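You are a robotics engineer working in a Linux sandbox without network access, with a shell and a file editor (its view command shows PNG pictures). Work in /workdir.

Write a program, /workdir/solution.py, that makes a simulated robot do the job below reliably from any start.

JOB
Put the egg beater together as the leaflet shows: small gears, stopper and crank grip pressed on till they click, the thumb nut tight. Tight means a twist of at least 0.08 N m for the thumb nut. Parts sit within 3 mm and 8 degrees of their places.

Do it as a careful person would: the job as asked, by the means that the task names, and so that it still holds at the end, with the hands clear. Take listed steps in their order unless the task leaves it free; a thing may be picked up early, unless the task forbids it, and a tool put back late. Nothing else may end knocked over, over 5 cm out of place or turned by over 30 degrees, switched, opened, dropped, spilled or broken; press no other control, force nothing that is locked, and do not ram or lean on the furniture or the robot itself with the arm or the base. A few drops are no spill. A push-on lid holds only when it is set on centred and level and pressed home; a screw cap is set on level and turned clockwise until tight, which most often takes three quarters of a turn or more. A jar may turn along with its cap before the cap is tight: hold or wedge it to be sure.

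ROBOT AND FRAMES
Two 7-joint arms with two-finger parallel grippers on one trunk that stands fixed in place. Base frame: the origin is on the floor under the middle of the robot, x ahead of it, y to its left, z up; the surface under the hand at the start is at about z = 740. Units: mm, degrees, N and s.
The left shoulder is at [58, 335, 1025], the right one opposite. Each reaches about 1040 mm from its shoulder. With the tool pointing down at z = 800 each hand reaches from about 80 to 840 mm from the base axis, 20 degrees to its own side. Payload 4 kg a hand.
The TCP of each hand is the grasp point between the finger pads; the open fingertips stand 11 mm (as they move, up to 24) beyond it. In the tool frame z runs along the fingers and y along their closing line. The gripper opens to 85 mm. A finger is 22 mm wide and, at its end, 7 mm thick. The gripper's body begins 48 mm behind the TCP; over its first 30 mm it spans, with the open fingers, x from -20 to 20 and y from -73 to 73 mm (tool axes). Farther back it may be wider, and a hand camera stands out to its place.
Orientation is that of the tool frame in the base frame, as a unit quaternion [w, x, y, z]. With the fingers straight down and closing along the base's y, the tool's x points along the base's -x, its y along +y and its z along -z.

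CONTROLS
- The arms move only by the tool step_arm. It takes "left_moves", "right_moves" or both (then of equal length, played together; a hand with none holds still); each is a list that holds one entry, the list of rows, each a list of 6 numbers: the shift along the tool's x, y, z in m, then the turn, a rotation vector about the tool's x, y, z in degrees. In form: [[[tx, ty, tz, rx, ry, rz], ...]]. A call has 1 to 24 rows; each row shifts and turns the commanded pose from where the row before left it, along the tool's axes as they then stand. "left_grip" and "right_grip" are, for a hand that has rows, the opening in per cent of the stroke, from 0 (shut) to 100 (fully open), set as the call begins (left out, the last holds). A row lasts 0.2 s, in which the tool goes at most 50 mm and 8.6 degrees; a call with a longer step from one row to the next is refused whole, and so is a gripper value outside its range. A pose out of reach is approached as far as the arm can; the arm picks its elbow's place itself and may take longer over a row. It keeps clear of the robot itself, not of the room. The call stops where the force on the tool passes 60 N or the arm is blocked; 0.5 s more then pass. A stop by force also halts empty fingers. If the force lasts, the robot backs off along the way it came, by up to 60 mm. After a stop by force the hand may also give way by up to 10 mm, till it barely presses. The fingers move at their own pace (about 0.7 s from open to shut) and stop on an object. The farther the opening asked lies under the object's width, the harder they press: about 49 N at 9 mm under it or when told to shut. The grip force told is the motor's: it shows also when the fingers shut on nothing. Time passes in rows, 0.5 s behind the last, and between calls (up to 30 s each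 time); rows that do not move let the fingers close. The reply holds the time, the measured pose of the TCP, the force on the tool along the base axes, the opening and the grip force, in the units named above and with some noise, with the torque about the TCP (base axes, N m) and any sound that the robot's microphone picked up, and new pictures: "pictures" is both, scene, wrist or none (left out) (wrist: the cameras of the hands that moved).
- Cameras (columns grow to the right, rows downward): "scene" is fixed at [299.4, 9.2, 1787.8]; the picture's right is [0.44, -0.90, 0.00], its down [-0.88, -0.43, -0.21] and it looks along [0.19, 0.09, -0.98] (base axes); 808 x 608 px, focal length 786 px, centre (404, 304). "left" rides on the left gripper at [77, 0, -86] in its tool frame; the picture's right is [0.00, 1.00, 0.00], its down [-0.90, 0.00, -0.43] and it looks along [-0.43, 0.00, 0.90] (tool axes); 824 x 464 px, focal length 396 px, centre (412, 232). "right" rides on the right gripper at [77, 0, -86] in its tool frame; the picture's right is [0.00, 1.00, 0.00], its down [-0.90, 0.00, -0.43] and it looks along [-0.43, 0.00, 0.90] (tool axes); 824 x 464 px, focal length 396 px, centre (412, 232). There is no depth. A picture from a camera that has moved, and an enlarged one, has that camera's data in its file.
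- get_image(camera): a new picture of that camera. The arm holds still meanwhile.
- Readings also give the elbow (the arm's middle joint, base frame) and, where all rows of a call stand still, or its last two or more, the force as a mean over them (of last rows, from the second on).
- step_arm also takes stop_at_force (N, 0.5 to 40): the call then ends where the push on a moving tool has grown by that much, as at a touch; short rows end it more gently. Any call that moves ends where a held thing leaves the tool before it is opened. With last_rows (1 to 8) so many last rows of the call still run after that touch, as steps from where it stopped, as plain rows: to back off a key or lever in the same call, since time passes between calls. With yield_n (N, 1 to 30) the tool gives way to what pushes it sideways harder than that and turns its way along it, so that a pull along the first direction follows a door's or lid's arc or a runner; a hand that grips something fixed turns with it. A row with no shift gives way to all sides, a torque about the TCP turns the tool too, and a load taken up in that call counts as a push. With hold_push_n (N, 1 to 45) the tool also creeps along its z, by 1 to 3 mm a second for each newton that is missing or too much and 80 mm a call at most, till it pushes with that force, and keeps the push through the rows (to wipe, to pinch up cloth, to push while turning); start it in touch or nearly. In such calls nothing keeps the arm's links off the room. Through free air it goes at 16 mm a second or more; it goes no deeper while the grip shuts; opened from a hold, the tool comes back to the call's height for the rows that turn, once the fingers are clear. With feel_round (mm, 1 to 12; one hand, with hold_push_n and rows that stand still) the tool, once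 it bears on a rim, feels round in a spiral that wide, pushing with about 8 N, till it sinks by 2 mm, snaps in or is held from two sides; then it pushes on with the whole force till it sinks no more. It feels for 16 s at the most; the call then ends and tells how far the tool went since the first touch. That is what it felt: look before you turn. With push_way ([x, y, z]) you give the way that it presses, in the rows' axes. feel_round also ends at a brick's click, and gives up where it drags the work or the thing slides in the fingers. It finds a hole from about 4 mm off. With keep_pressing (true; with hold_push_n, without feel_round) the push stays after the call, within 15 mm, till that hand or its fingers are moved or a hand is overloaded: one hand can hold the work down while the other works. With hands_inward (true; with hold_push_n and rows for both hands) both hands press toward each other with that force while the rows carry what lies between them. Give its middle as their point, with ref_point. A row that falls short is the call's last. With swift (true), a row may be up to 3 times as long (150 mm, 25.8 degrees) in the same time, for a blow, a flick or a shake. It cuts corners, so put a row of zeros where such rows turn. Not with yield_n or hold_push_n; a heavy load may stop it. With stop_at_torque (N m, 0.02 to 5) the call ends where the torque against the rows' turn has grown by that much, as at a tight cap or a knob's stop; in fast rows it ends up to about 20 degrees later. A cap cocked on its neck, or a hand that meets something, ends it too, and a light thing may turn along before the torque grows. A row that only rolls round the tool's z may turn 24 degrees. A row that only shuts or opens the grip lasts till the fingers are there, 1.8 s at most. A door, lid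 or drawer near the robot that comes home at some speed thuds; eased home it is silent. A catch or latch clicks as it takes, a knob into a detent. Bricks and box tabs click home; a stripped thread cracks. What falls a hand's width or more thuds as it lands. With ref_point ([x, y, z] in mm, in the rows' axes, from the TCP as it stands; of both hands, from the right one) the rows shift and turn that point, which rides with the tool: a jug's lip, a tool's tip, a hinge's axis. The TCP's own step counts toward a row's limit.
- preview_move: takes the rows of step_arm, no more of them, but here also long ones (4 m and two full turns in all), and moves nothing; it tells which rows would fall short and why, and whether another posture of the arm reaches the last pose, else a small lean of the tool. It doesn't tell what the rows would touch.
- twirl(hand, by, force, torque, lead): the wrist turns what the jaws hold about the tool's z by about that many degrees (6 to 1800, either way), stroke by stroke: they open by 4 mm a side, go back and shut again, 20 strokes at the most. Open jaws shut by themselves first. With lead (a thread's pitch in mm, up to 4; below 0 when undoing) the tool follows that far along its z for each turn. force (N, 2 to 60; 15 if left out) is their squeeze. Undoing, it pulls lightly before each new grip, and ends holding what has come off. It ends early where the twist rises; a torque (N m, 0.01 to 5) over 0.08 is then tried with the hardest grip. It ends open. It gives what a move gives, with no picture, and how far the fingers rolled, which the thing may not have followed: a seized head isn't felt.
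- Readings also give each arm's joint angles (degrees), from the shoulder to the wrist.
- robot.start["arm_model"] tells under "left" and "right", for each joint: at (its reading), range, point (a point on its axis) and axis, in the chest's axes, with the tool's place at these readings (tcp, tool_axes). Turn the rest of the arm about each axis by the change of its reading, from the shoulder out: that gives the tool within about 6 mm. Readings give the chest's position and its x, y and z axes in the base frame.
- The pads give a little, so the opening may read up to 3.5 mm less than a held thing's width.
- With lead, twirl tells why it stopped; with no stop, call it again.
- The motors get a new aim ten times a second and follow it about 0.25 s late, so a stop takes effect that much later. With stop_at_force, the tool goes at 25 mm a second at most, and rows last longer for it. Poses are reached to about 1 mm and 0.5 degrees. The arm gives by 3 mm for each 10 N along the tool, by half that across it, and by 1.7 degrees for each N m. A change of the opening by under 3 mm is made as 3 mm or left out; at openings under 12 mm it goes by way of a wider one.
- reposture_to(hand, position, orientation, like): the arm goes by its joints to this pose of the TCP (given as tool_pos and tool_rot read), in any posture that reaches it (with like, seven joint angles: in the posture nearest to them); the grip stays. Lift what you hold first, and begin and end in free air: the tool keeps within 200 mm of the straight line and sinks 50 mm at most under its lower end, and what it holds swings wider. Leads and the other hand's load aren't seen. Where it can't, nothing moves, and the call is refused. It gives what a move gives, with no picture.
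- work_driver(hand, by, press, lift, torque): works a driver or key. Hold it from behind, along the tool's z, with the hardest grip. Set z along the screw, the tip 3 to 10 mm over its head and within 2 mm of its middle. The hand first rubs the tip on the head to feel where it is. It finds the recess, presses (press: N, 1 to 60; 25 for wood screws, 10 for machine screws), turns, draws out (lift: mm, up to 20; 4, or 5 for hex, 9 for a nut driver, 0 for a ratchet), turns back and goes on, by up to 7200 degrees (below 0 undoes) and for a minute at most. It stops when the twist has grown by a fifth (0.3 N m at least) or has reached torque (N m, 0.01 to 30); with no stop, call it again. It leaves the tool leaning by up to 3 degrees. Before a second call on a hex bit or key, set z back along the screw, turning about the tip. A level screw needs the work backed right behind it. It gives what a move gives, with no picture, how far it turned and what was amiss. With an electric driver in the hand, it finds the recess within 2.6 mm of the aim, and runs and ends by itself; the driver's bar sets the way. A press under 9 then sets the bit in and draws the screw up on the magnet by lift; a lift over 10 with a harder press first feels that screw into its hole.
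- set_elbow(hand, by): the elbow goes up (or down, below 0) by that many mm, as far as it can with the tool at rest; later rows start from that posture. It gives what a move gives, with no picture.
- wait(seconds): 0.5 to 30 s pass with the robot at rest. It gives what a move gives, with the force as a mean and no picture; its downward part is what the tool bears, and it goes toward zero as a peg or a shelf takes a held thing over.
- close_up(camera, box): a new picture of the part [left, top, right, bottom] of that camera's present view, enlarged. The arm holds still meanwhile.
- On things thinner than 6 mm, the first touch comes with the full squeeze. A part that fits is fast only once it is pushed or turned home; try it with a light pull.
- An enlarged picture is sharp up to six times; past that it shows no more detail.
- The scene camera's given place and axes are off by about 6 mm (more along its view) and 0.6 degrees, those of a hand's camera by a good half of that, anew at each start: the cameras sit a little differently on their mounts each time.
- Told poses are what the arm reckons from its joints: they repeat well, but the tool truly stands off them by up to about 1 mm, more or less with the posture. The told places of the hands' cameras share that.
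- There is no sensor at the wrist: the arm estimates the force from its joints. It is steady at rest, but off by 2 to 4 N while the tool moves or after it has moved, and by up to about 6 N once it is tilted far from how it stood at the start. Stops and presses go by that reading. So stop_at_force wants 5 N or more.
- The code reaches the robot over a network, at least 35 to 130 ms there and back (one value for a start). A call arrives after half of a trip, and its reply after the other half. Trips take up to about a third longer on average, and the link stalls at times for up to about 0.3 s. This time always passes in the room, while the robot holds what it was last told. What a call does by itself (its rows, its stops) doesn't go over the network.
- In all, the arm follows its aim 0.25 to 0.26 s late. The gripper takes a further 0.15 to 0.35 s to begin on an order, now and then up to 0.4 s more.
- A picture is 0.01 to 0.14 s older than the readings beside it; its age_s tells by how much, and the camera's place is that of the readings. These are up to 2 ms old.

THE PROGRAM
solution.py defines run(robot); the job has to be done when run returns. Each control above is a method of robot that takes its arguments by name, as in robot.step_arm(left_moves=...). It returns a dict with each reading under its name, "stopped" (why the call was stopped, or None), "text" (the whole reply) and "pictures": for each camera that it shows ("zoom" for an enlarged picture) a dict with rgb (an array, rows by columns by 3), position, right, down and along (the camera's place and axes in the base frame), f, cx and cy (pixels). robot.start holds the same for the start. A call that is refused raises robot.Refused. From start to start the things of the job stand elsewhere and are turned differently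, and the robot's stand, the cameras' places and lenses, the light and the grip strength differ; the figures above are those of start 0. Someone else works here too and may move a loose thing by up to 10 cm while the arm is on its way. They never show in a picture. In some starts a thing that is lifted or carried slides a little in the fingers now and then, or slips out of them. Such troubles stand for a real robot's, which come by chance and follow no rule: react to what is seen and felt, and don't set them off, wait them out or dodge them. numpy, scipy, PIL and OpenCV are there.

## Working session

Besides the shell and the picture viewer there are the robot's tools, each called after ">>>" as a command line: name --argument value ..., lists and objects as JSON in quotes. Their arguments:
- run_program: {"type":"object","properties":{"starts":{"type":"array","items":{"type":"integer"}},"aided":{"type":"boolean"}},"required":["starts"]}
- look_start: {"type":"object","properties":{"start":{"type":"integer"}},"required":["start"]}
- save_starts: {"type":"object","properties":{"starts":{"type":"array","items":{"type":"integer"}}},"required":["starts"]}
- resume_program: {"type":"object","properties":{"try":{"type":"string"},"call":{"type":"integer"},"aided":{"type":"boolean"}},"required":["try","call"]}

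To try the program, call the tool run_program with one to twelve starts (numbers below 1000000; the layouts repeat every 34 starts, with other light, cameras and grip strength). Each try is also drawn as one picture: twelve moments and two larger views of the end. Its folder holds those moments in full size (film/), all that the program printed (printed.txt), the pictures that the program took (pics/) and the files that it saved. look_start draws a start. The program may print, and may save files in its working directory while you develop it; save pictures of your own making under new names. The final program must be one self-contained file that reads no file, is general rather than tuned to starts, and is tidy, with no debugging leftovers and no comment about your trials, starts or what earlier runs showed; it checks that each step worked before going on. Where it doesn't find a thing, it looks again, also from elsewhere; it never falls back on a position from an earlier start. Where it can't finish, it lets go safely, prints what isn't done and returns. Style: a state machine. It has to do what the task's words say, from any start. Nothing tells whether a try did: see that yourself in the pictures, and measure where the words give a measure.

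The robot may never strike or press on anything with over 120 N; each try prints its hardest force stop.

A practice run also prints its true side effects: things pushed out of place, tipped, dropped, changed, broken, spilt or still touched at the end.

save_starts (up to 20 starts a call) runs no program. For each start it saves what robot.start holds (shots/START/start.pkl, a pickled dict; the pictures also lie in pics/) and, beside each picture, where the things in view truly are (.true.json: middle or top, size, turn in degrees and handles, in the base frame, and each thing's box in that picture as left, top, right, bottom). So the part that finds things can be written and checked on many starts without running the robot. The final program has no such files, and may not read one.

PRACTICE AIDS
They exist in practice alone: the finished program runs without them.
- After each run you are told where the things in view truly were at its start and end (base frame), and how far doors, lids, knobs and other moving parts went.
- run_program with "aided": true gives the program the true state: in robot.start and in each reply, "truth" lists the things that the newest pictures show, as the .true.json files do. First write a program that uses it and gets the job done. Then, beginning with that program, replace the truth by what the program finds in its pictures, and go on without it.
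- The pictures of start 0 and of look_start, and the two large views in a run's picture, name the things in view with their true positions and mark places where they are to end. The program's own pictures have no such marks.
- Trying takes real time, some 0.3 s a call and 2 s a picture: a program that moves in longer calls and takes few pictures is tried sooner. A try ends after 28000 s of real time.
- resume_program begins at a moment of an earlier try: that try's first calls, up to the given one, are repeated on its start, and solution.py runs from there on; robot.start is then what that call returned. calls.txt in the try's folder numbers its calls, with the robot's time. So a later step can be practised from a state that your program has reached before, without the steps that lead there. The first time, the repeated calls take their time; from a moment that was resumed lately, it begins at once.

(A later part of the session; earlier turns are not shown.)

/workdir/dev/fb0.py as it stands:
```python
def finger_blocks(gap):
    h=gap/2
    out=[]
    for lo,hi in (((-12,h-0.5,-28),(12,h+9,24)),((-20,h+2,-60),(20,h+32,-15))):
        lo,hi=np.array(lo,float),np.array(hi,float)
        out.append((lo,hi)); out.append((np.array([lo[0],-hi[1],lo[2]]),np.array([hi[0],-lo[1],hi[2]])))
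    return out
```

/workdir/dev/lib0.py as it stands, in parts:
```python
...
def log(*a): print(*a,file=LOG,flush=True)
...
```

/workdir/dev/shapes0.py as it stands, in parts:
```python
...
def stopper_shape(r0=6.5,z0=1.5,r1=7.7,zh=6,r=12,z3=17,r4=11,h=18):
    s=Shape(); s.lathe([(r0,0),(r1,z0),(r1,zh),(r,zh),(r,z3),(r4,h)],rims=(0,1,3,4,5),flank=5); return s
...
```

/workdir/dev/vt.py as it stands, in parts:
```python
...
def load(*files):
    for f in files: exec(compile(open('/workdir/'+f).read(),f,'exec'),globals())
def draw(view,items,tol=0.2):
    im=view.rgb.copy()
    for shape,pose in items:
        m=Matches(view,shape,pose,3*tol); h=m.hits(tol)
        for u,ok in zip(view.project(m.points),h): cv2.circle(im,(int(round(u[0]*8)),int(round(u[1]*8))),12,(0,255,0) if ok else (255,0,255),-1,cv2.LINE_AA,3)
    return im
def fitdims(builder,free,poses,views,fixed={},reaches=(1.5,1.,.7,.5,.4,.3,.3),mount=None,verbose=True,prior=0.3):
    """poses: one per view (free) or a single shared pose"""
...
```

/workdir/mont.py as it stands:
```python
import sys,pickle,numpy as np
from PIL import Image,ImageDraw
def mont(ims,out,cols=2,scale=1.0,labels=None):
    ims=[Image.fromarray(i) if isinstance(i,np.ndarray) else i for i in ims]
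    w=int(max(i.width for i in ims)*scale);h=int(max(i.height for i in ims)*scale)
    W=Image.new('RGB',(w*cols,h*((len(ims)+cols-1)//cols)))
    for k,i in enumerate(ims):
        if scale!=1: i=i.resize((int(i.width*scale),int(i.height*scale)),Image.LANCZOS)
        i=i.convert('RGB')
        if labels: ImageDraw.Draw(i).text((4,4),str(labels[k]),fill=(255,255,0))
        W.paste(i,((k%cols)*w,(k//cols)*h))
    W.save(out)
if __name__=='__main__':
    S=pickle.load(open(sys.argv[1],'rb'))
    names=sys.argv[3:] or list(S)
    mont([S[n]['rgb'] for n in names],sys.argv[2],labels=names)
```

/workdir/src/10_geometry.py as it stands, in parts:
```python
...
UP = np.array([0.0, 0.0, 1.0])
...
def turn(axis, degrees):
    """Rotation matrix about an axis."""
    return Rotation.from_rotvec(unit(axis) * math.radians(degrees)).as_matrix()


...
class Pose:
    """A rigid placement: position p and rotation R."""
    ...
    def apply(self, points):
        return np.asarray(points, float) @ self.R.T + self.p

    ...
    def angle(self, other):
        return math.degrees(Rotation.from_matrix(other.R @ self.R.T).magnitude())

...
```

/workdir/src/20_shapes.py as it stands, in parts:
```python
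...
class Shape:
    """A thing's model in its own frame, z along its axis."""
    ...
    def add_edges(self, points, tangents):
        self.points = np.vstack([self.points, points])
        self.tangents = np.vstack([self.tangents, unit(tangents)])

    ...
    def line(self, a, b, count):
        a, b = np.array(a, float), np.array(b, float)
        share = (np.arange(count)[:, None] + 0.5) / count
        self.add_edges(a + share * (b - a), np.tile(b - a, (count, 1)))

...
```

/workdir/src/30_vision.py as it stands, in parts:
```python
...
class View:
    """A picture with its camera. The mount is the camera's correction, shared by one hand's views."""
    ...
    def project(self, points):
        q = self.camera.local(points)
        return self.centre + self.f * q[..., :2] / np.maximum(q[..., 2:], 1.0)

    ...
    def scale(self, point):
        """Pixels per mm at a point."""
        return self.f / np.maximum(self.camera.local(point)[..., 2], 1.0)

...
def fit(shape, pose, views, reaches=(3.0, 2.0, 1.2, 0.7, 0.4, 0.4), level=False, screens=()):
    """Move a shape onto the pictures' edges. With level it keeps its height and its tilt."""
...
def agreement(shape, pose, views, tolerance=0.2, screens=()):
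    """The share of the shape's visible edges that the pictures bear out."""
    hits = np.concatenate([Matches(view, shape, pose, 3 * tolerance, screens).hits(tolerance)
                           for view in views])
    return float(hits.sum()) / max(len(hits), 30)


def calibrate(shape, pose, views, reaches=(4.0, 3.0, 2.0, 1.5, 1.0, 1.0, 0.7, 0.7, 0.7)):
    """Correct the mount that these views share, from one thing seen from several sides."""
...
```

View /workdir/v/m0.png

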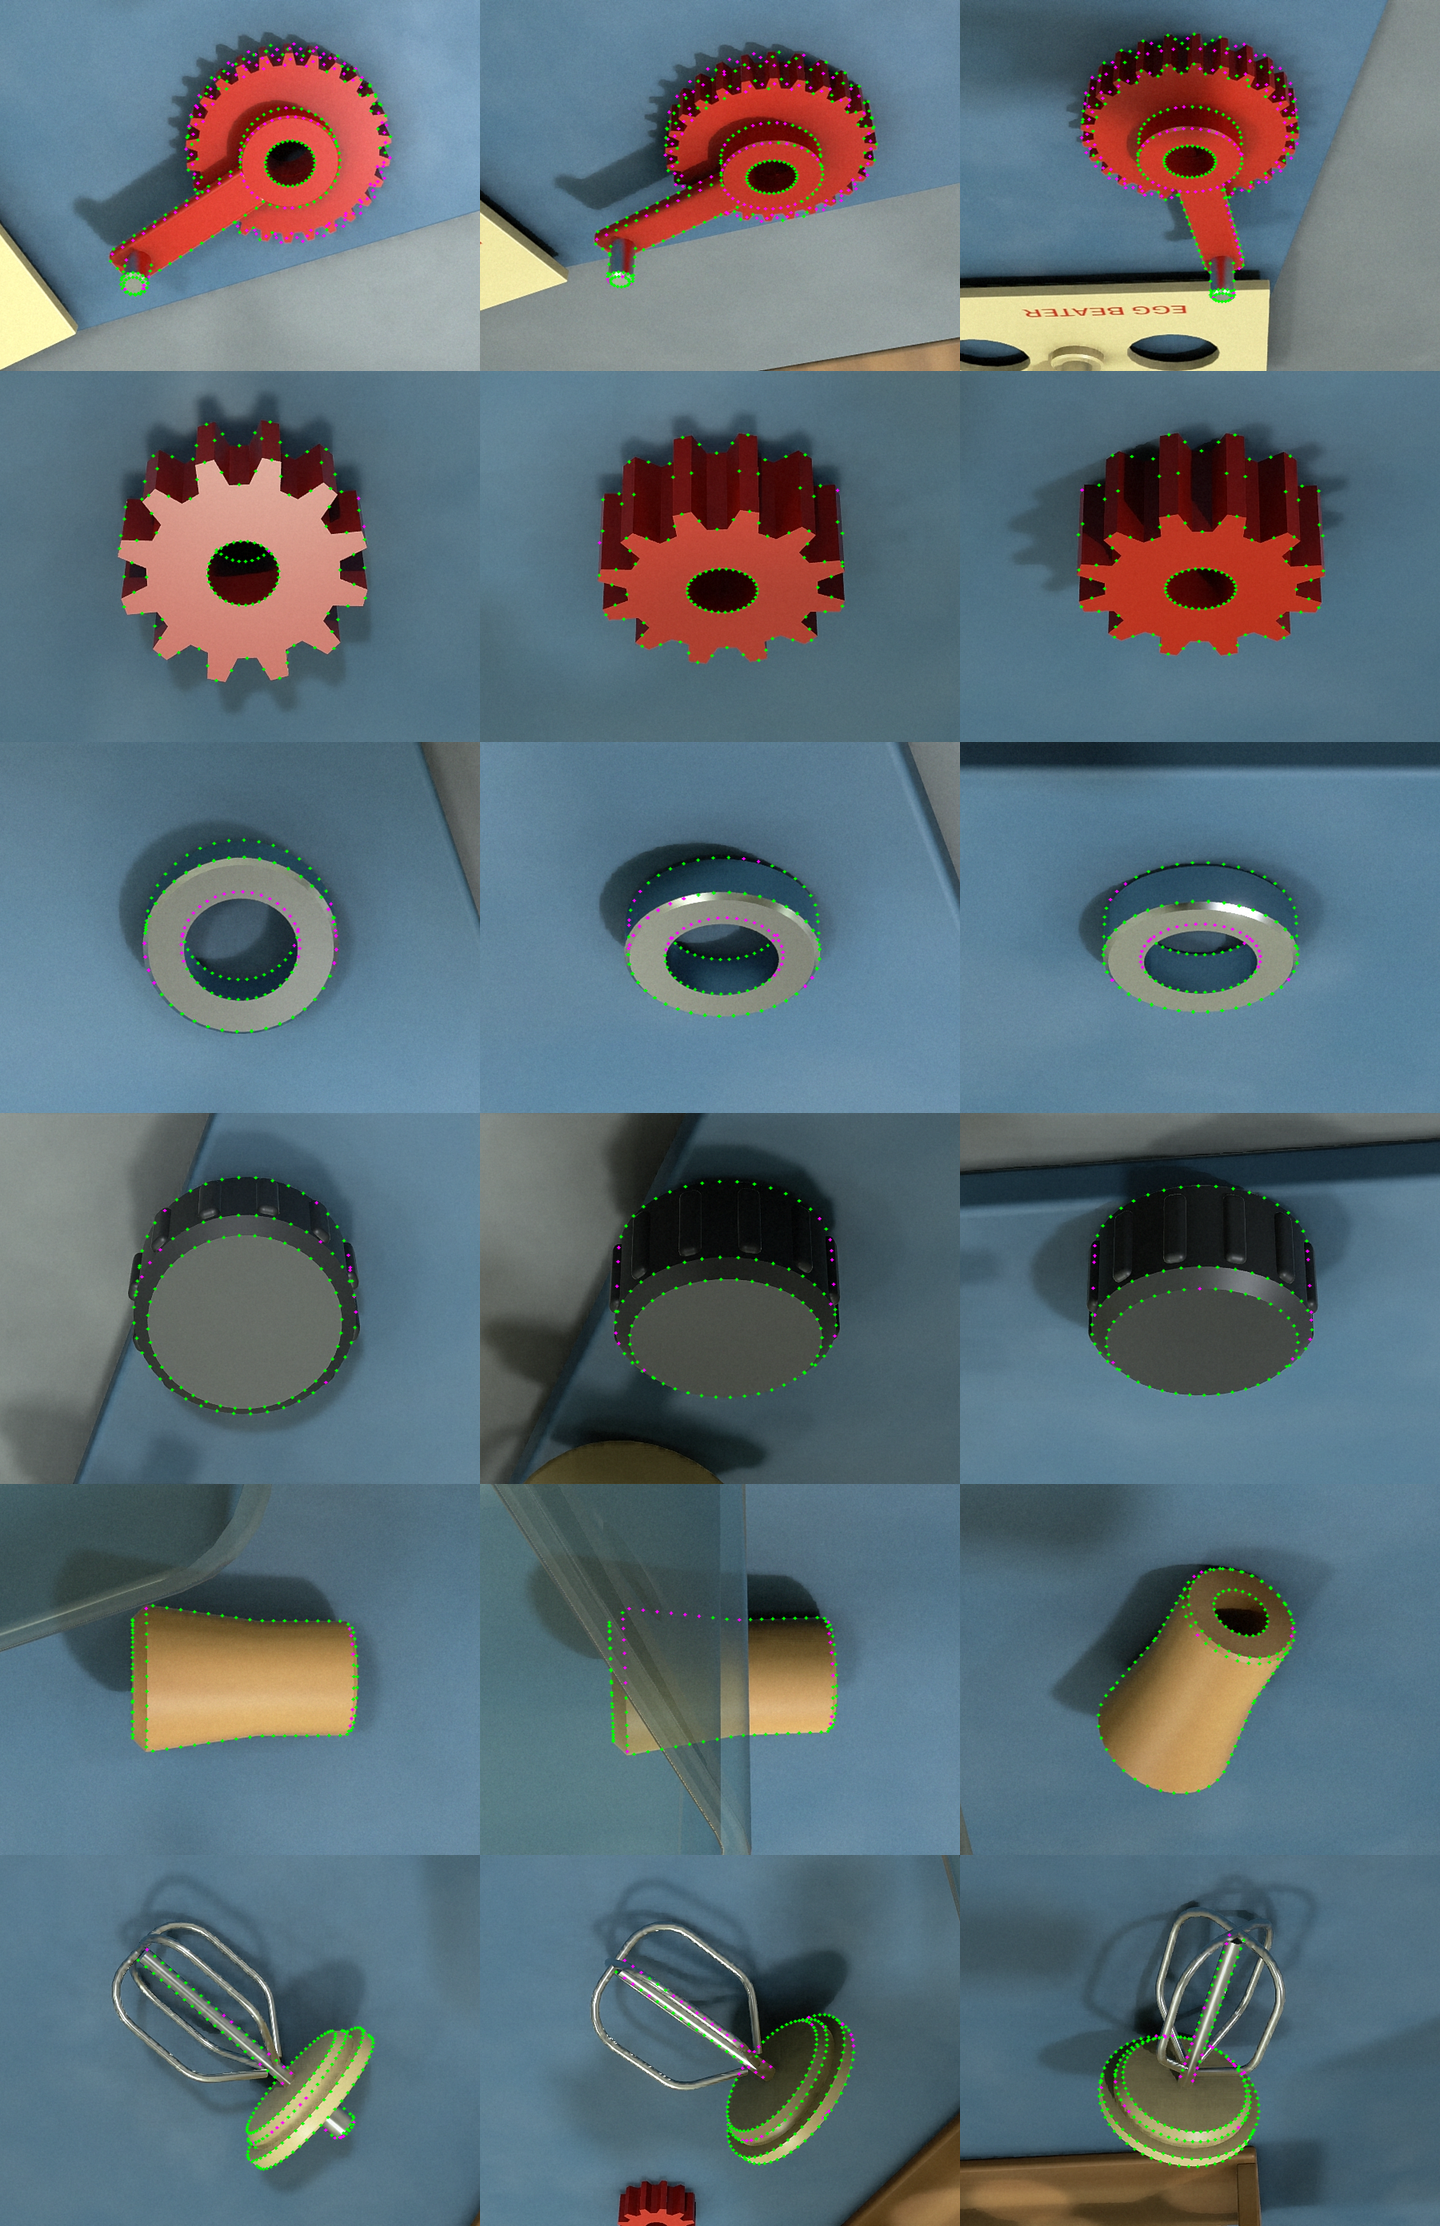

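```bash
cd /workdir; cat > /tmp/a.py <<'E'
exec(open('/workdir/dev/vt.py').read())
load('src/10_geometry.py','src/20_shapes.py','src/30_vision.py','dev/fb0.py','dev/shapes0.py')
S=pickle.load(open('runs/007_start3/saved.pkl','rb'))
M={h:Pose(*m) for h,m in pickle.load(open('/tmp/m3.pkl','rb')).items()}
ims=[]
def go(name,b,p0s,free,scale,R=(4,3,2,1.5,1,1),fixed={},reaches=(1,1,.7,.7,.5,.5,.4),V=None):
    V=V or [View(S[f'{name}{k}'],M[S[f'{name}{k}']['hand']],Pose(*S[f'{name}{k}']['tool'])) for k in range(5)]
    sh=b(**fixed)
    ps=[fit(sh,p,V,R) for p in p0s]; p=max(ps,key=lambda p:agreement(sh,p,V,.3))
    par,p=fitdims(b,free.split(),p,V,reaches=reaches,prior=1,fixed=fixed)
    print('   pose',p.p,p.tilt,p.yaw,p.axis)
    ps=[fit(b(**par),p,[v],(1,.7,.5,.4)) for v in V]
    par,ps=fitdims(b,[f for f in free.split() if f not in scale.split()],ps,V,fixed=par,reaches=(.7,.5,.4,.3,.3),prior=1)
    ims.extend(draw(V[k],[(b(**par),ps[k])])[:,112:712] for k in (0,-1))
    return par,ps,V
v=View(S['wheel1'],M['left']); p=Pose((452.19,229.47,748.87),turn(UP,16.24))
a=np.radians(np.arange(0,360,.5)); u=v.project(p.apply(np.c_[30*np.cos(a),30*np.sin(a),0*a+11.2])).astype(np.float32)
c=cv2.remap(v.rgb,u[None],None,cv2.INTER_LINEAR)[0,:,0].astype(float); F=np.fft.rfft(c); k=20+np.argmax(abs(F[20:40])); print('teeth',k,np.degrees(-np.angle(F[k]))/k)
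go('wheel',wheel_shape,[p],'root tip rw tw h bore hub hz aw al az a0 px pz pr','tip',fixed=dict(n=k,root=28.2,tip=31.6,h=12,hub=15,hz=19.5,al=66,az=19,pz=33,bore=7.4))
go('col',collar_shape,[Pose((372.3,82,z)) for z in (748,748.5,749,749.5)],'r h ch bore','r',R=(1,.7,.5,.5),fixed=dict(ch=.7,bore=7.5),reaches=(.5,.5,.4,.4,.3))
S8=pickle.load(open('runs/006_start8/saved.pkl','rb'))
mt=Pose()
V=[View(S8[n],mt) for n in ('stop0','stop1')]
sh=stopper_shape()
ps=[]
for v in V:
    c=[fit(sh,Pose((541+dx,-128+dy,748+dz)),[v],(4,3,2,1.5,1,.7,.5)) for dx in (-3,0,3) for dy in (-3,0,3) for dz in (-3,3)]
    ps.append(max(c,key=lambda p:agreement(sh,p,[v])))
par,ps=fitdims(stopper_shape,'zh z3 r4 r1 z0 r0'.split(),ps,V,prior=2)
print([(p.p,p.tilt) for p in ps])
ims.extend(draw(V[k],[(stopper_shape(**par),ps[k])])[:,112:712] for k in (0,-1))
mont(ims,'v/m0.png',3,0.8)
mont([S[f'tub{k}']['rgb'] for k in (0,1,2,4)],'v/m1.png',2)
E
python3 /tmp/a.py
```

```text
teeth 26 -0.024848205668979384
wheel_shape {'root': 28.16, 'tip': 31.68, 'rw': 4.2, 'tw': 2.33, 'h': 10.83, 'bore': 7.42, 'hub': 14.88, 'hz': 18.88, 'aw': 6.58, 'al': 65.86, 'az': 18.21, 'a0': 14.34, 'px': 58.11, 'pz': 32.83, 'pr': 3.99} agree [0.49, 0.87, 0.88, 0.84, 0.83]
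   pose [452.11 229.54 749.03] 0.15261797423879261 16.22582932261658 [0. 0. 1.]
wheel_shape {'root': 28.17, 'rw': 4.32, 'tw': 2.27, 'h': 10.82, 'bore': 7.41, 'hub': 14.9, 'hz': 18.86, 'aw': 6.76, 'al': 65.79, 'az': 17.79, 'a0': 14.61, 'px': 58.06, 'pz': 32.84, 'pr': 4.03} agree [0.87, 0.85, 0.89, 0.83, 0.82]
collar_shape {'r': 13.05, 'h': 7.06, 'ch': 0.72, 'bore': 7.5} agree [0.37, 0.81, 0.79, 0.92, 0.86]
   pose [372.44  82.14 748.81] 0.0378776515803323 0.00039905272818717674 [0. 0. 1.]
collar_shape {'h': 7.07, 'ch': 0.72, 'bore': 7.51} agree [0.78, 0.79, 0.79, 0.91, 0.88]
stopper_shape {'zh': 5.03, 'z3': 17.02, 'r4': 11.0, 'r1': 7.62, 'z0': 1.66, 'r0': 5.87} agree [0.69, 0.78]
[(array([ 542.19, -131.28,  744.35]), 3.779015188240935), (array([ 542.87, -131.51,  746.27]), 0.35514604277811584)]
```

View /workdir/v/m0.png

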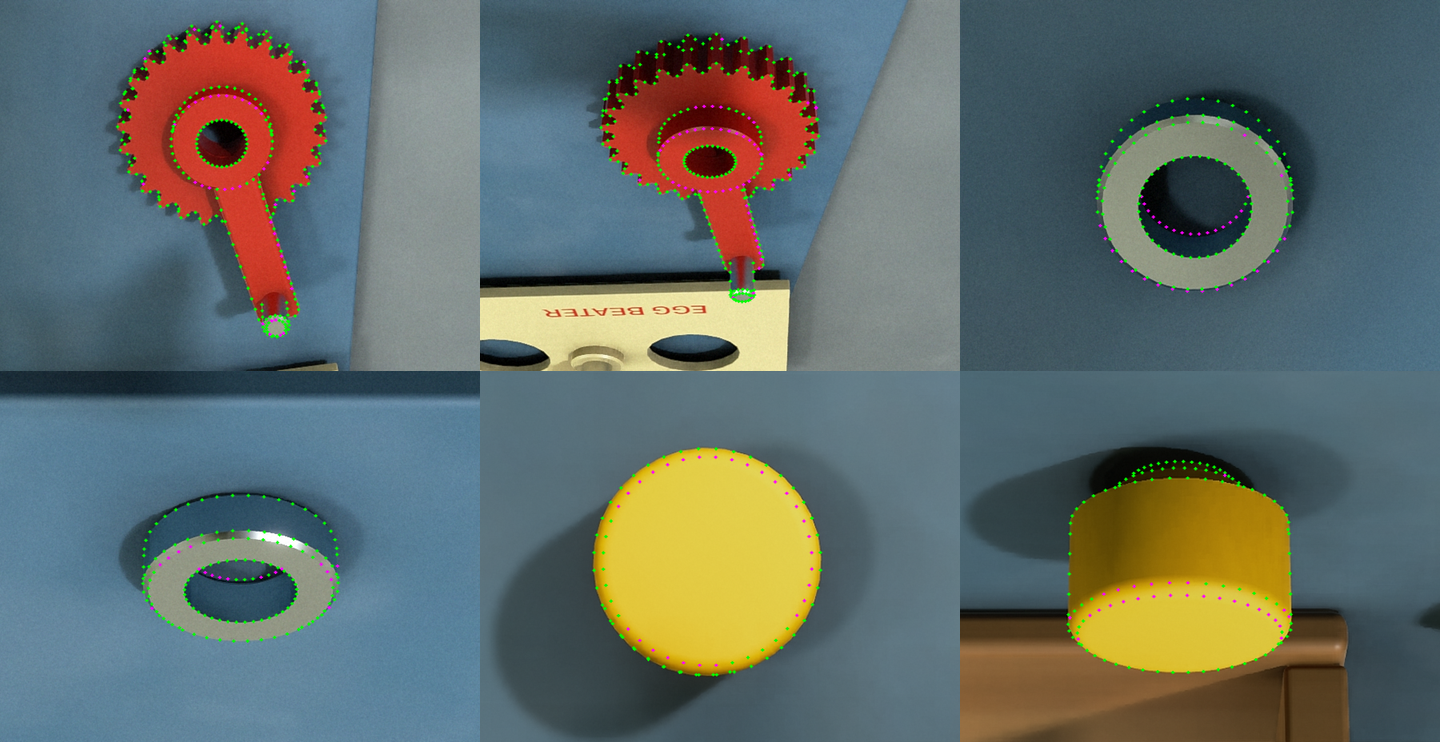

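View /workdir/v/m1.png

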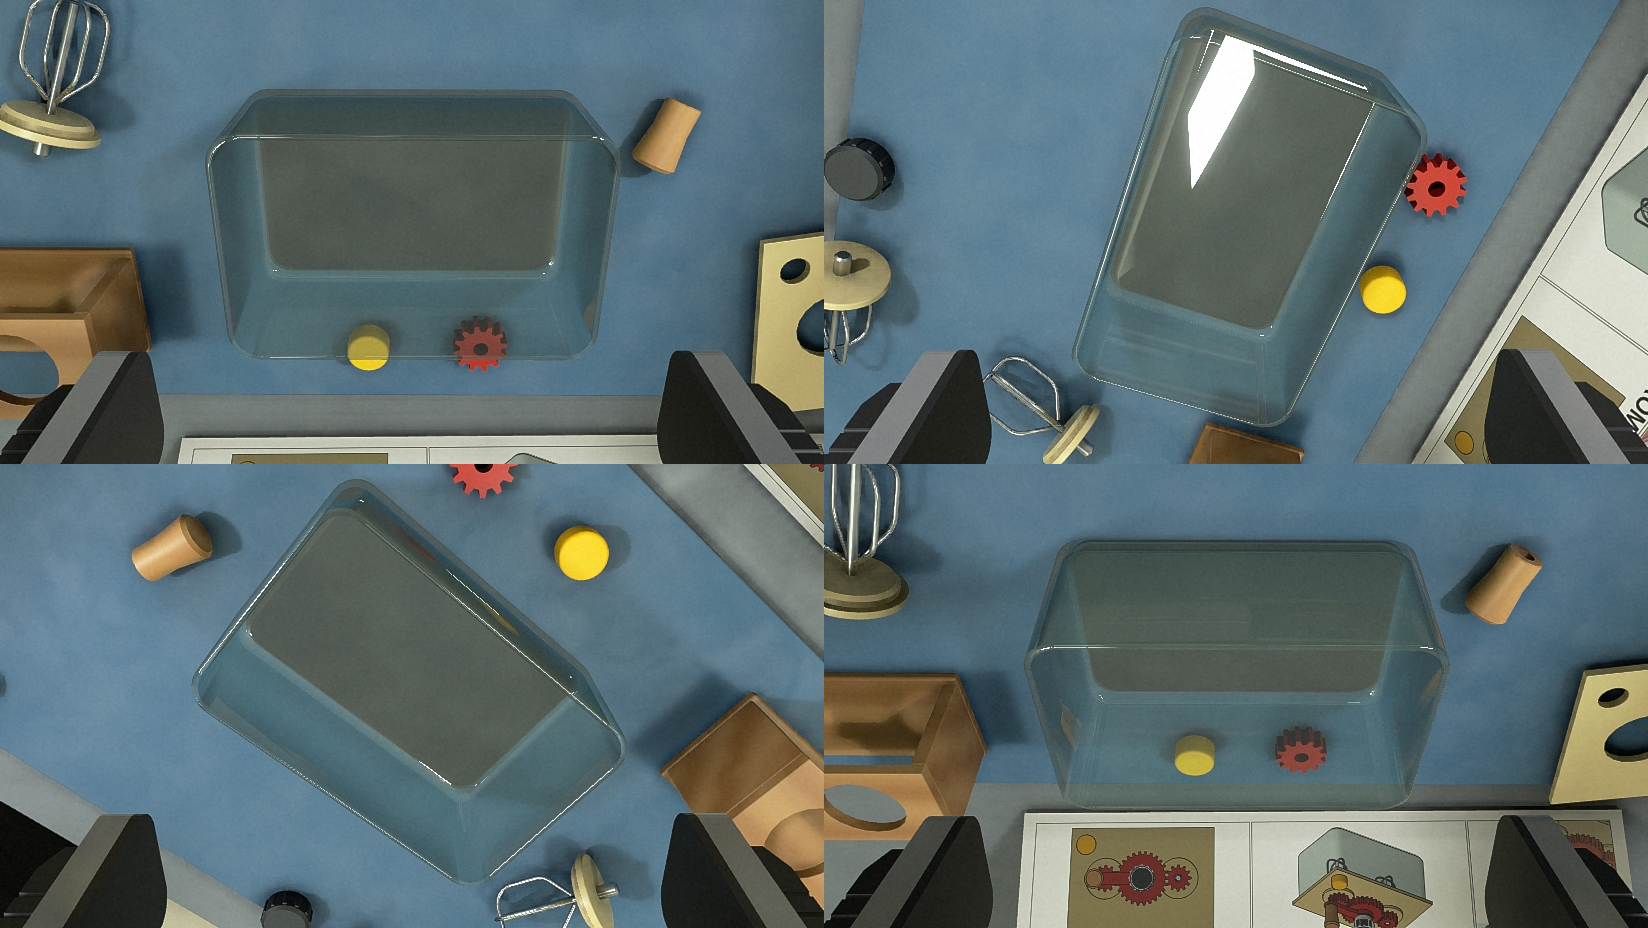

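```bash
cd /workdir; cat >> dev/shapes0.py <<'E'
def rr(s,hx,hy,c,z,n=1.0):
    for sg in (1,-1):
        s.line((-hx+c,sg*hy,z),(hx-c,sg*hy,z),int(30*n)); s.line((sg*hx,-hy+c,z),(sg*hx,hy-c,z),int(20*n))
    a=(np.arange(20)+.5)*np.pi/10; co,si=np.cos(a),np.sin(a)
    s.add_edges(np.c_[np.sign(co)*(hx-c)+c*co,np.sign(si)*(hy-c)+c*si,z+0*a],np.c_[-si,co,0*a])
def tub_shape(hx=85,hy=55,h=79,c=14,w=2.5,bw=0,bz=1,pw=5,pz=2):
    s=Shape(180); rr(s,hx,hy,c,h); rr(s,hx-w,hy-w,c-w,h); rr(s,hx-bw,hy-bw,c-bw,bz);rr(s,hx-pw,hy-pw,c-pw,pz); return s
E
cat > /tmp/a.py <<'E'
exec(open('/workdir/dev/vt.py').read())
load('src/10_geometry.py','src/20_shapes.py','src/30_vision.py','dev/fb0.py','dev/shapes0.py')
S=pickle.load(open('runs/007_start3/saved.pkl','rb'))
M={h:Pose(*m) for h,m in pickle.load(open('/tmp/m3.pkl','rb')).items()}
V=[View(S[f'tub{k}'],M['right'],Pose(*S[f'tub{k}']['tool'])) for k in range(5)]
p=Pose((541,-92.5,747.5),turn(UP,-90.4))
p=fit(tub_shape(),p,V,(2,1.5,1,1,.7),level=True)
par,p=fitdims(tub_shape,'hx hy h c w bw bz pw pz'.split(),p,V,reaches=(2,2,1.5,1.5,1,1,.7,.7))
print(p.p,p.tilt,p.yaw)
ims=[draw(V[k],[(tub_shape(**par),p)],.4)[:,150:680] for k in (0,2)]
# strips across the rim and the foot
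def strip(v,z,y,sg):
    X,Y=np.meshgrid(np.arange(-20,20,.1),np.arange(-12,12,.1)+y*sg); u=v.project(p.apply(np.stack([X,Y,0*X+z],-1))).astype(np.float32)
    im=cv2.remap(v.rgb,u,None,cv2.INTER_CUBIC); im=np.clip((im.astype(float)-im.mean())*2.5+128,0,255).astype(np.uint8); im[120,:30]=(255,0,0); return im if sg>0 else im[::-1]
mont([cv2.resize(i,None,fx=1.5,fy=1.5) for i in ims],'v/m0.png',2)
mont([strip(V[k],z,55,sg) for k in (0,2) for z in (80,0) for sg in (1,-1)],'v/m1.png',4)
E
python3 /tmp/a.py; python3 - <<'E'
import json,glob
for s in range(34):
    o={}
    for f in glob.glob(f'/workdir/shots/{s}/pics/*.true.json'):
        for x in json.load(open(f))['things']:
            if x['name'] in('egg beater leaflet','egg beater board'): o[x['name']]=x
    if len(o)==2:
        a,b=o['egg beater leaflet'],o['egg beater board']; print(s,a['centre'],a['yaw'],[a['centre'][i]-b['centre'][i] for i in (0,1)],end=';')
E
```

```text
tub_shape {'hx': 84.96, 'hy': 55.0, 'h': 78.42, 'c': 15.03, 'w': 2.32, 'bw': 0.52, 'bz': 3.26, 'pw': 5.07, 'pz': 0.34} agree [0.75, 0.72, 0.78, 0.66, 0.64]
[540.86 -93.   748.27] 0.07344542870157977 -90.43485208978964
1 [854.0, -83.0, 873.0] -97.0 [328.0, 26.0];3 [811.0, -31.0, 873.0] -90.0 [301.0, 61.0];6 [850.0, -84.0, 873.0] -88.0 [334.0, -34.0];9 [867.0, 16.0, 873.0] -86.0 [366.0, -44.0];10 [804.0, 167.0, 873.0] -82.0 [345.0, 54.0];12 [873.0, 113.0, 873.0] -87.0 [325.0, 157.0];14 [874.0, -49.0, 873.0] -87.0 [328.0, 138.0];21 [861.0, -33.0, 873.0] -87.0 [345.0, 6.0];23 [833.0, -48.0, 873.0] -90.0 [328.0, -108.0];25 [851.0, 17.0, 873.0] -95.0 [337.0, 105.0];29 [833.0, 122.0, 873.0] -86.0 [340.0, 67.0];31 [744.0, 101.0, 873.0] -97.0 [345.0, 46.0];
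```

View /workdir/v/m0.png

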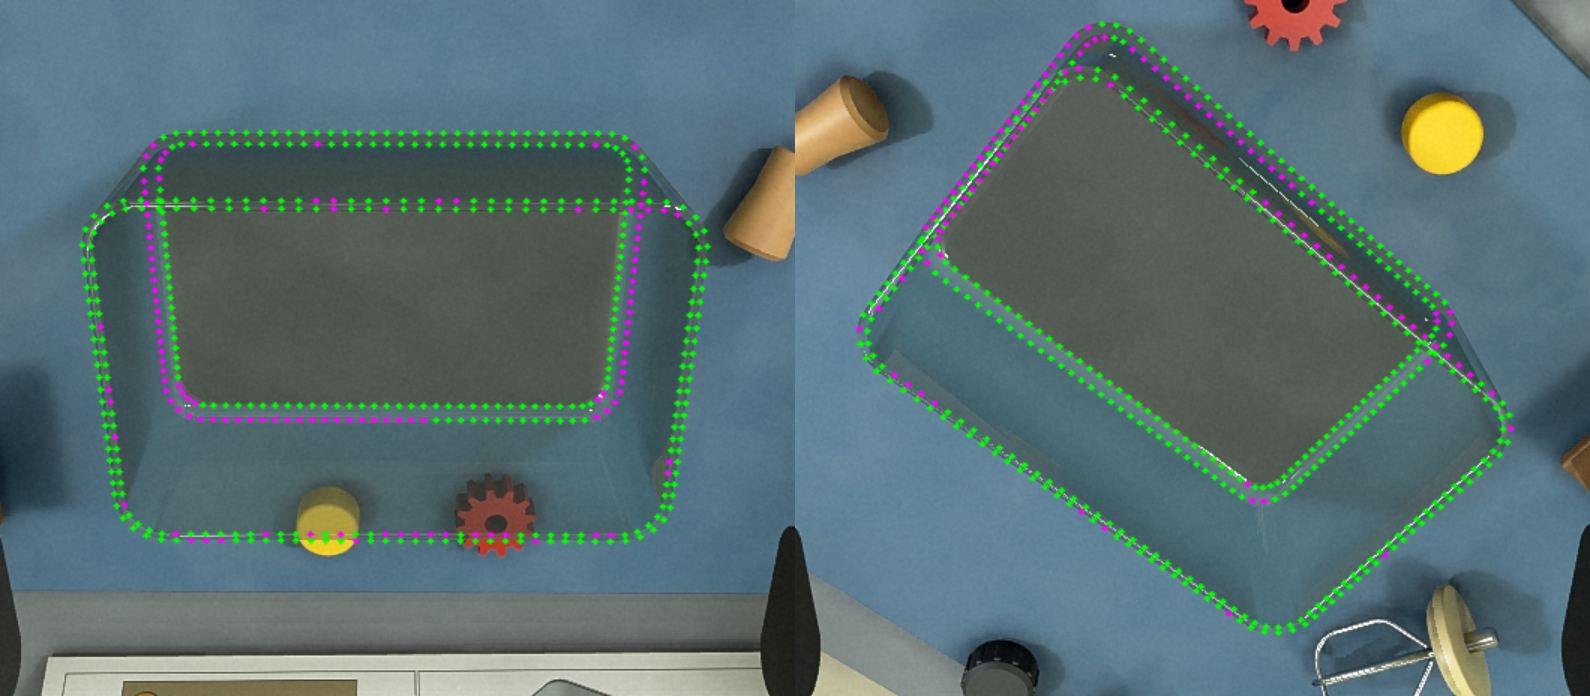

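View /workdir/v/m1.png

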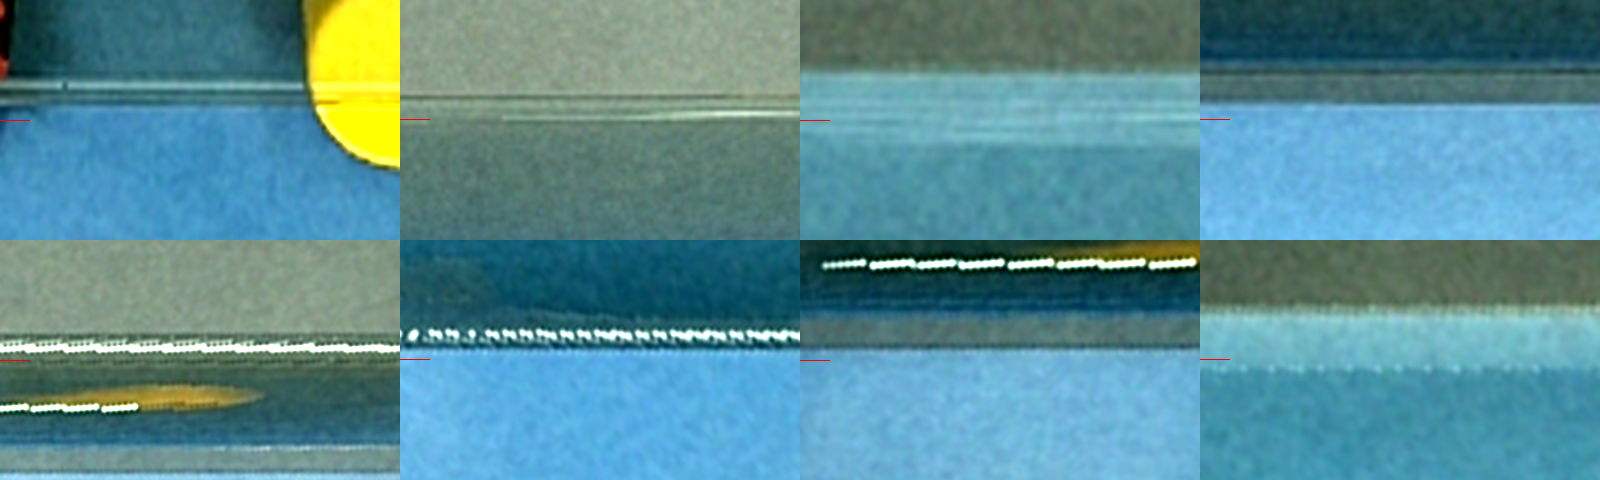

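>>> save_starts --starts '[34,35,36,37,38,39,40,41,42,43,44,45,46,47,48,49,50,51,52,53]'

```text
shots/34: start.pkl, pics/000_scene.true.json, pics/000_right.true.json, pics/000_left.true.json
shots/35: start.pkl, pics/000_scene.true.json, pics/000_right.true.json, pics/000_left.true.json
shots/36: start.pkl, pics/000_scene.true.json, pics/000_right.true.json, pics/000_left.true.json
shots/37: start.pkl, pics/000_scene.true.json, pics/000_right.true.json, pics/000_left.true.json
shots/38: start.pkl, pics/000_scene.true.json, pics/000_right.true.json, pics/000_left.true.json
shots/39: start.pkl, pics/000_scene.true.json, pics/000_right.true.json, pics/000_left.true.json
shots/40: start.pkl, pics/000_scene.true.json, pics/000_right.true.json, pics/000_left.true.json
shots/41: start.pkl, pics/000_scene.true.json, pics/000_right.true.json, pics/000_left.true.json
shots/42: start.pkl, pics/000_scene.true.json, pics/000_right.true.json, pics/000_left.true.json
shots/43: start.pkl, pics/000_scene.true.json, pics/000_right.true.json, pics/000_left.true.json
shots/44: start.pkl, pics/000_scene.true.json, pics/000_right.true.json, pics/000_left.true.json
shots/45: start.pkl, pics/000_scene.true.json, pics/000_right.true.json, pics/000_left.true.json
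shots/46: start.pkl, pics/000_scene.true.json, pics/000_right.true.json, pics/000_left.true.json
shots/47: start.pkl, pics/000_scene.true.json, pics/000_right.true.json, pics/000_left.true.json
shots/48: start.pkl, pics/000_scene.true.json, pics/000_right.true.json, pics/000_left.true.json
shots/49: start.pkl, pics/000_scene.true.json, pics/000_right.true.json, pics/000_left.true.json
shots/50: start.pkl, pics/000_scene.true.json, pics/000_right.true.json, pics/000_left.true.json
shots/51: start.pkl, pics/000_scene.true.json, pics/000_right.true.json, pics/000_left.true.json
shots/52: start.pkl, pics/000_scene.true.json, pics/000_right.true.json, pics/000_left.true.json
shots/53: start.pkl, pics/000_scene.true.json, pics/000_right.true.json, pics/000_left.true.json
```

>>> save_starts --starts '[54,55,56,57,58,59,60,61,62,63,64,65,66,67]'

```text
shots/54: start.pkl, pics/000_scene.true.json, pics/000_right.true.json, pics/000_left.true.json
shots/55: start.pkl, pics/000_scene.true.json, pics/000_right.true.json, pics/000_left.true.json
shots/56: start.pkl, pics/000_scene.true.json, pics/000_right.true.json, pics/000_left.true.json
shots/57: start.pkl, pics/000_scene.true.json, pics/000_right.true.json, pics/000_left.true.json
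shots/58: start.pkl, pics/000_scene.true.json, pics/000_right.true.json, pics/000_left.true.json
shots/59: start.pkl, pics/000_scene.true.json, pics/000_right.true.json, pics/000_left.true.json
shots/60: start.pkl, pics/000_scene.true.json, pics/000_right.true.json, pics/000_left.true.json
shots/61: start.pkl, pics/000_scene.true.json, pics/000_right.true.json, pics/000_left.true.json
shots/62: start.pkl, pics/000_scene.true.json, pics/000_right.true.json, pics/000_left.true.json
shots/63: start.pkl, pics/000_scene.true.json, pics/000_right.true.json, pics/000_left.true.json
shots/64: start.pkl, pics/000_scene.true.json, pics/000_right.true.json, pics/000_left.true.json
shots/65: start.pkl, pics/000_scene.true.json, pics/000_right.true.json, pics/000_left.true.json
shots/66: start.pkl, pics/000_scene.true.json, pics/000_right.true.json, pics/000_left.true.json
shots/67: start.pkl, pics/000_scene.true.json, pics/000_right.true.json, pics/000_left.true.json
```

```bash
cd /workdir; cat > /tmp/a.py <<'E'
exec(open('/workdir/dev/vt.py').read())
import json,collections
load('src/10_geometry.py','src/20_shapes.py','src/30_vision.py','dev/fb0.py','dev/shapes0.py')
crops=collections.defaultdict(list); mats=[]
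same=0
for s in range(68):
    st=pickle.load(open(f'shots/{s}/start.pkl','rb'))
    if s>=34:
        a=json.load(open(f'shots/{s}/pics/000_scene.true.json'))['things'][0]; b=json.load(open(f'shots/{s-34}/pics/000_scene.true.json'))['things'][0]; same+=a['centre']==b['centre']
    for h in('left','right'):
        v=View(st['pictures'][h]); T=json.load(open(f'shots/{s}/pics/000_{h}.true.json'))['things']
        L=np.log(v.rgb.astype(float)+8); a,b=L[...,0]-L[...,1],L[...,2]-L[...,1]
        m=(b-a>0.3)&(v.rgb.sum(2)>120)
        mats.append((np.median(a[m]),np.median(b[m]),np.median(v.rgb[...,1][m]),m.mean(),v.f))
        for t in T:
            if t['name'] in('small gear','steel collar','thumb nut','crank grip','filler stopper','whisk head'):
                u=v.project(np.array(t['centre'],float)); r=24*v.scale(np.array(t['centre'],float))
                if (u>r).all() and (u<v.size-r).all() and u[1]<290:
                    crops[t['name']].append(cv2.resize(v.rgb[int(u[1]-r):int(u[1]+r),int(u[0]-r):int(u[0]+r)],(50,50),interpolation=cv2.INTER_AREA))
mats=np.array(mats); print(same,np.percentile(mats,[0,5,50,95,100],axis=0))
ims=[]
for k,c in crops.items():
    print(k,len(c)); c=[c[i] for i in np.linspace(0,len(c)-1,56).astype(int)]; ims+=c
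mont(ims,'v/m0.png',28)
E
python3 /tmp/a.py
```

```text
31 [[   nan    nan    nan   0.   395.7 ]
 [   nan    nan    nan   0.07 395.7 ]
 [   nan    nan    nan   0.27 395.7 ]
 [   nan    nan    nan   0.38 395.7 ]
 [   nan    nan    nan   0.4  395.7 ]]
whisk head 127
steel collar 64
small gear 135
thumb nut 71
crank grip 92
filler stopper 75
numpy/_core/fromnumeric.py:3860: RuntimeWarning: Mean of empty slice.
  return _methods._mean(a, axis=axis, dtype=dtype,
numpy/_core/_methods.py:144: RuntimeWarning: invalid value encountered in scalar divide
  ret = ret.dtype.type(ret / rcount)
```

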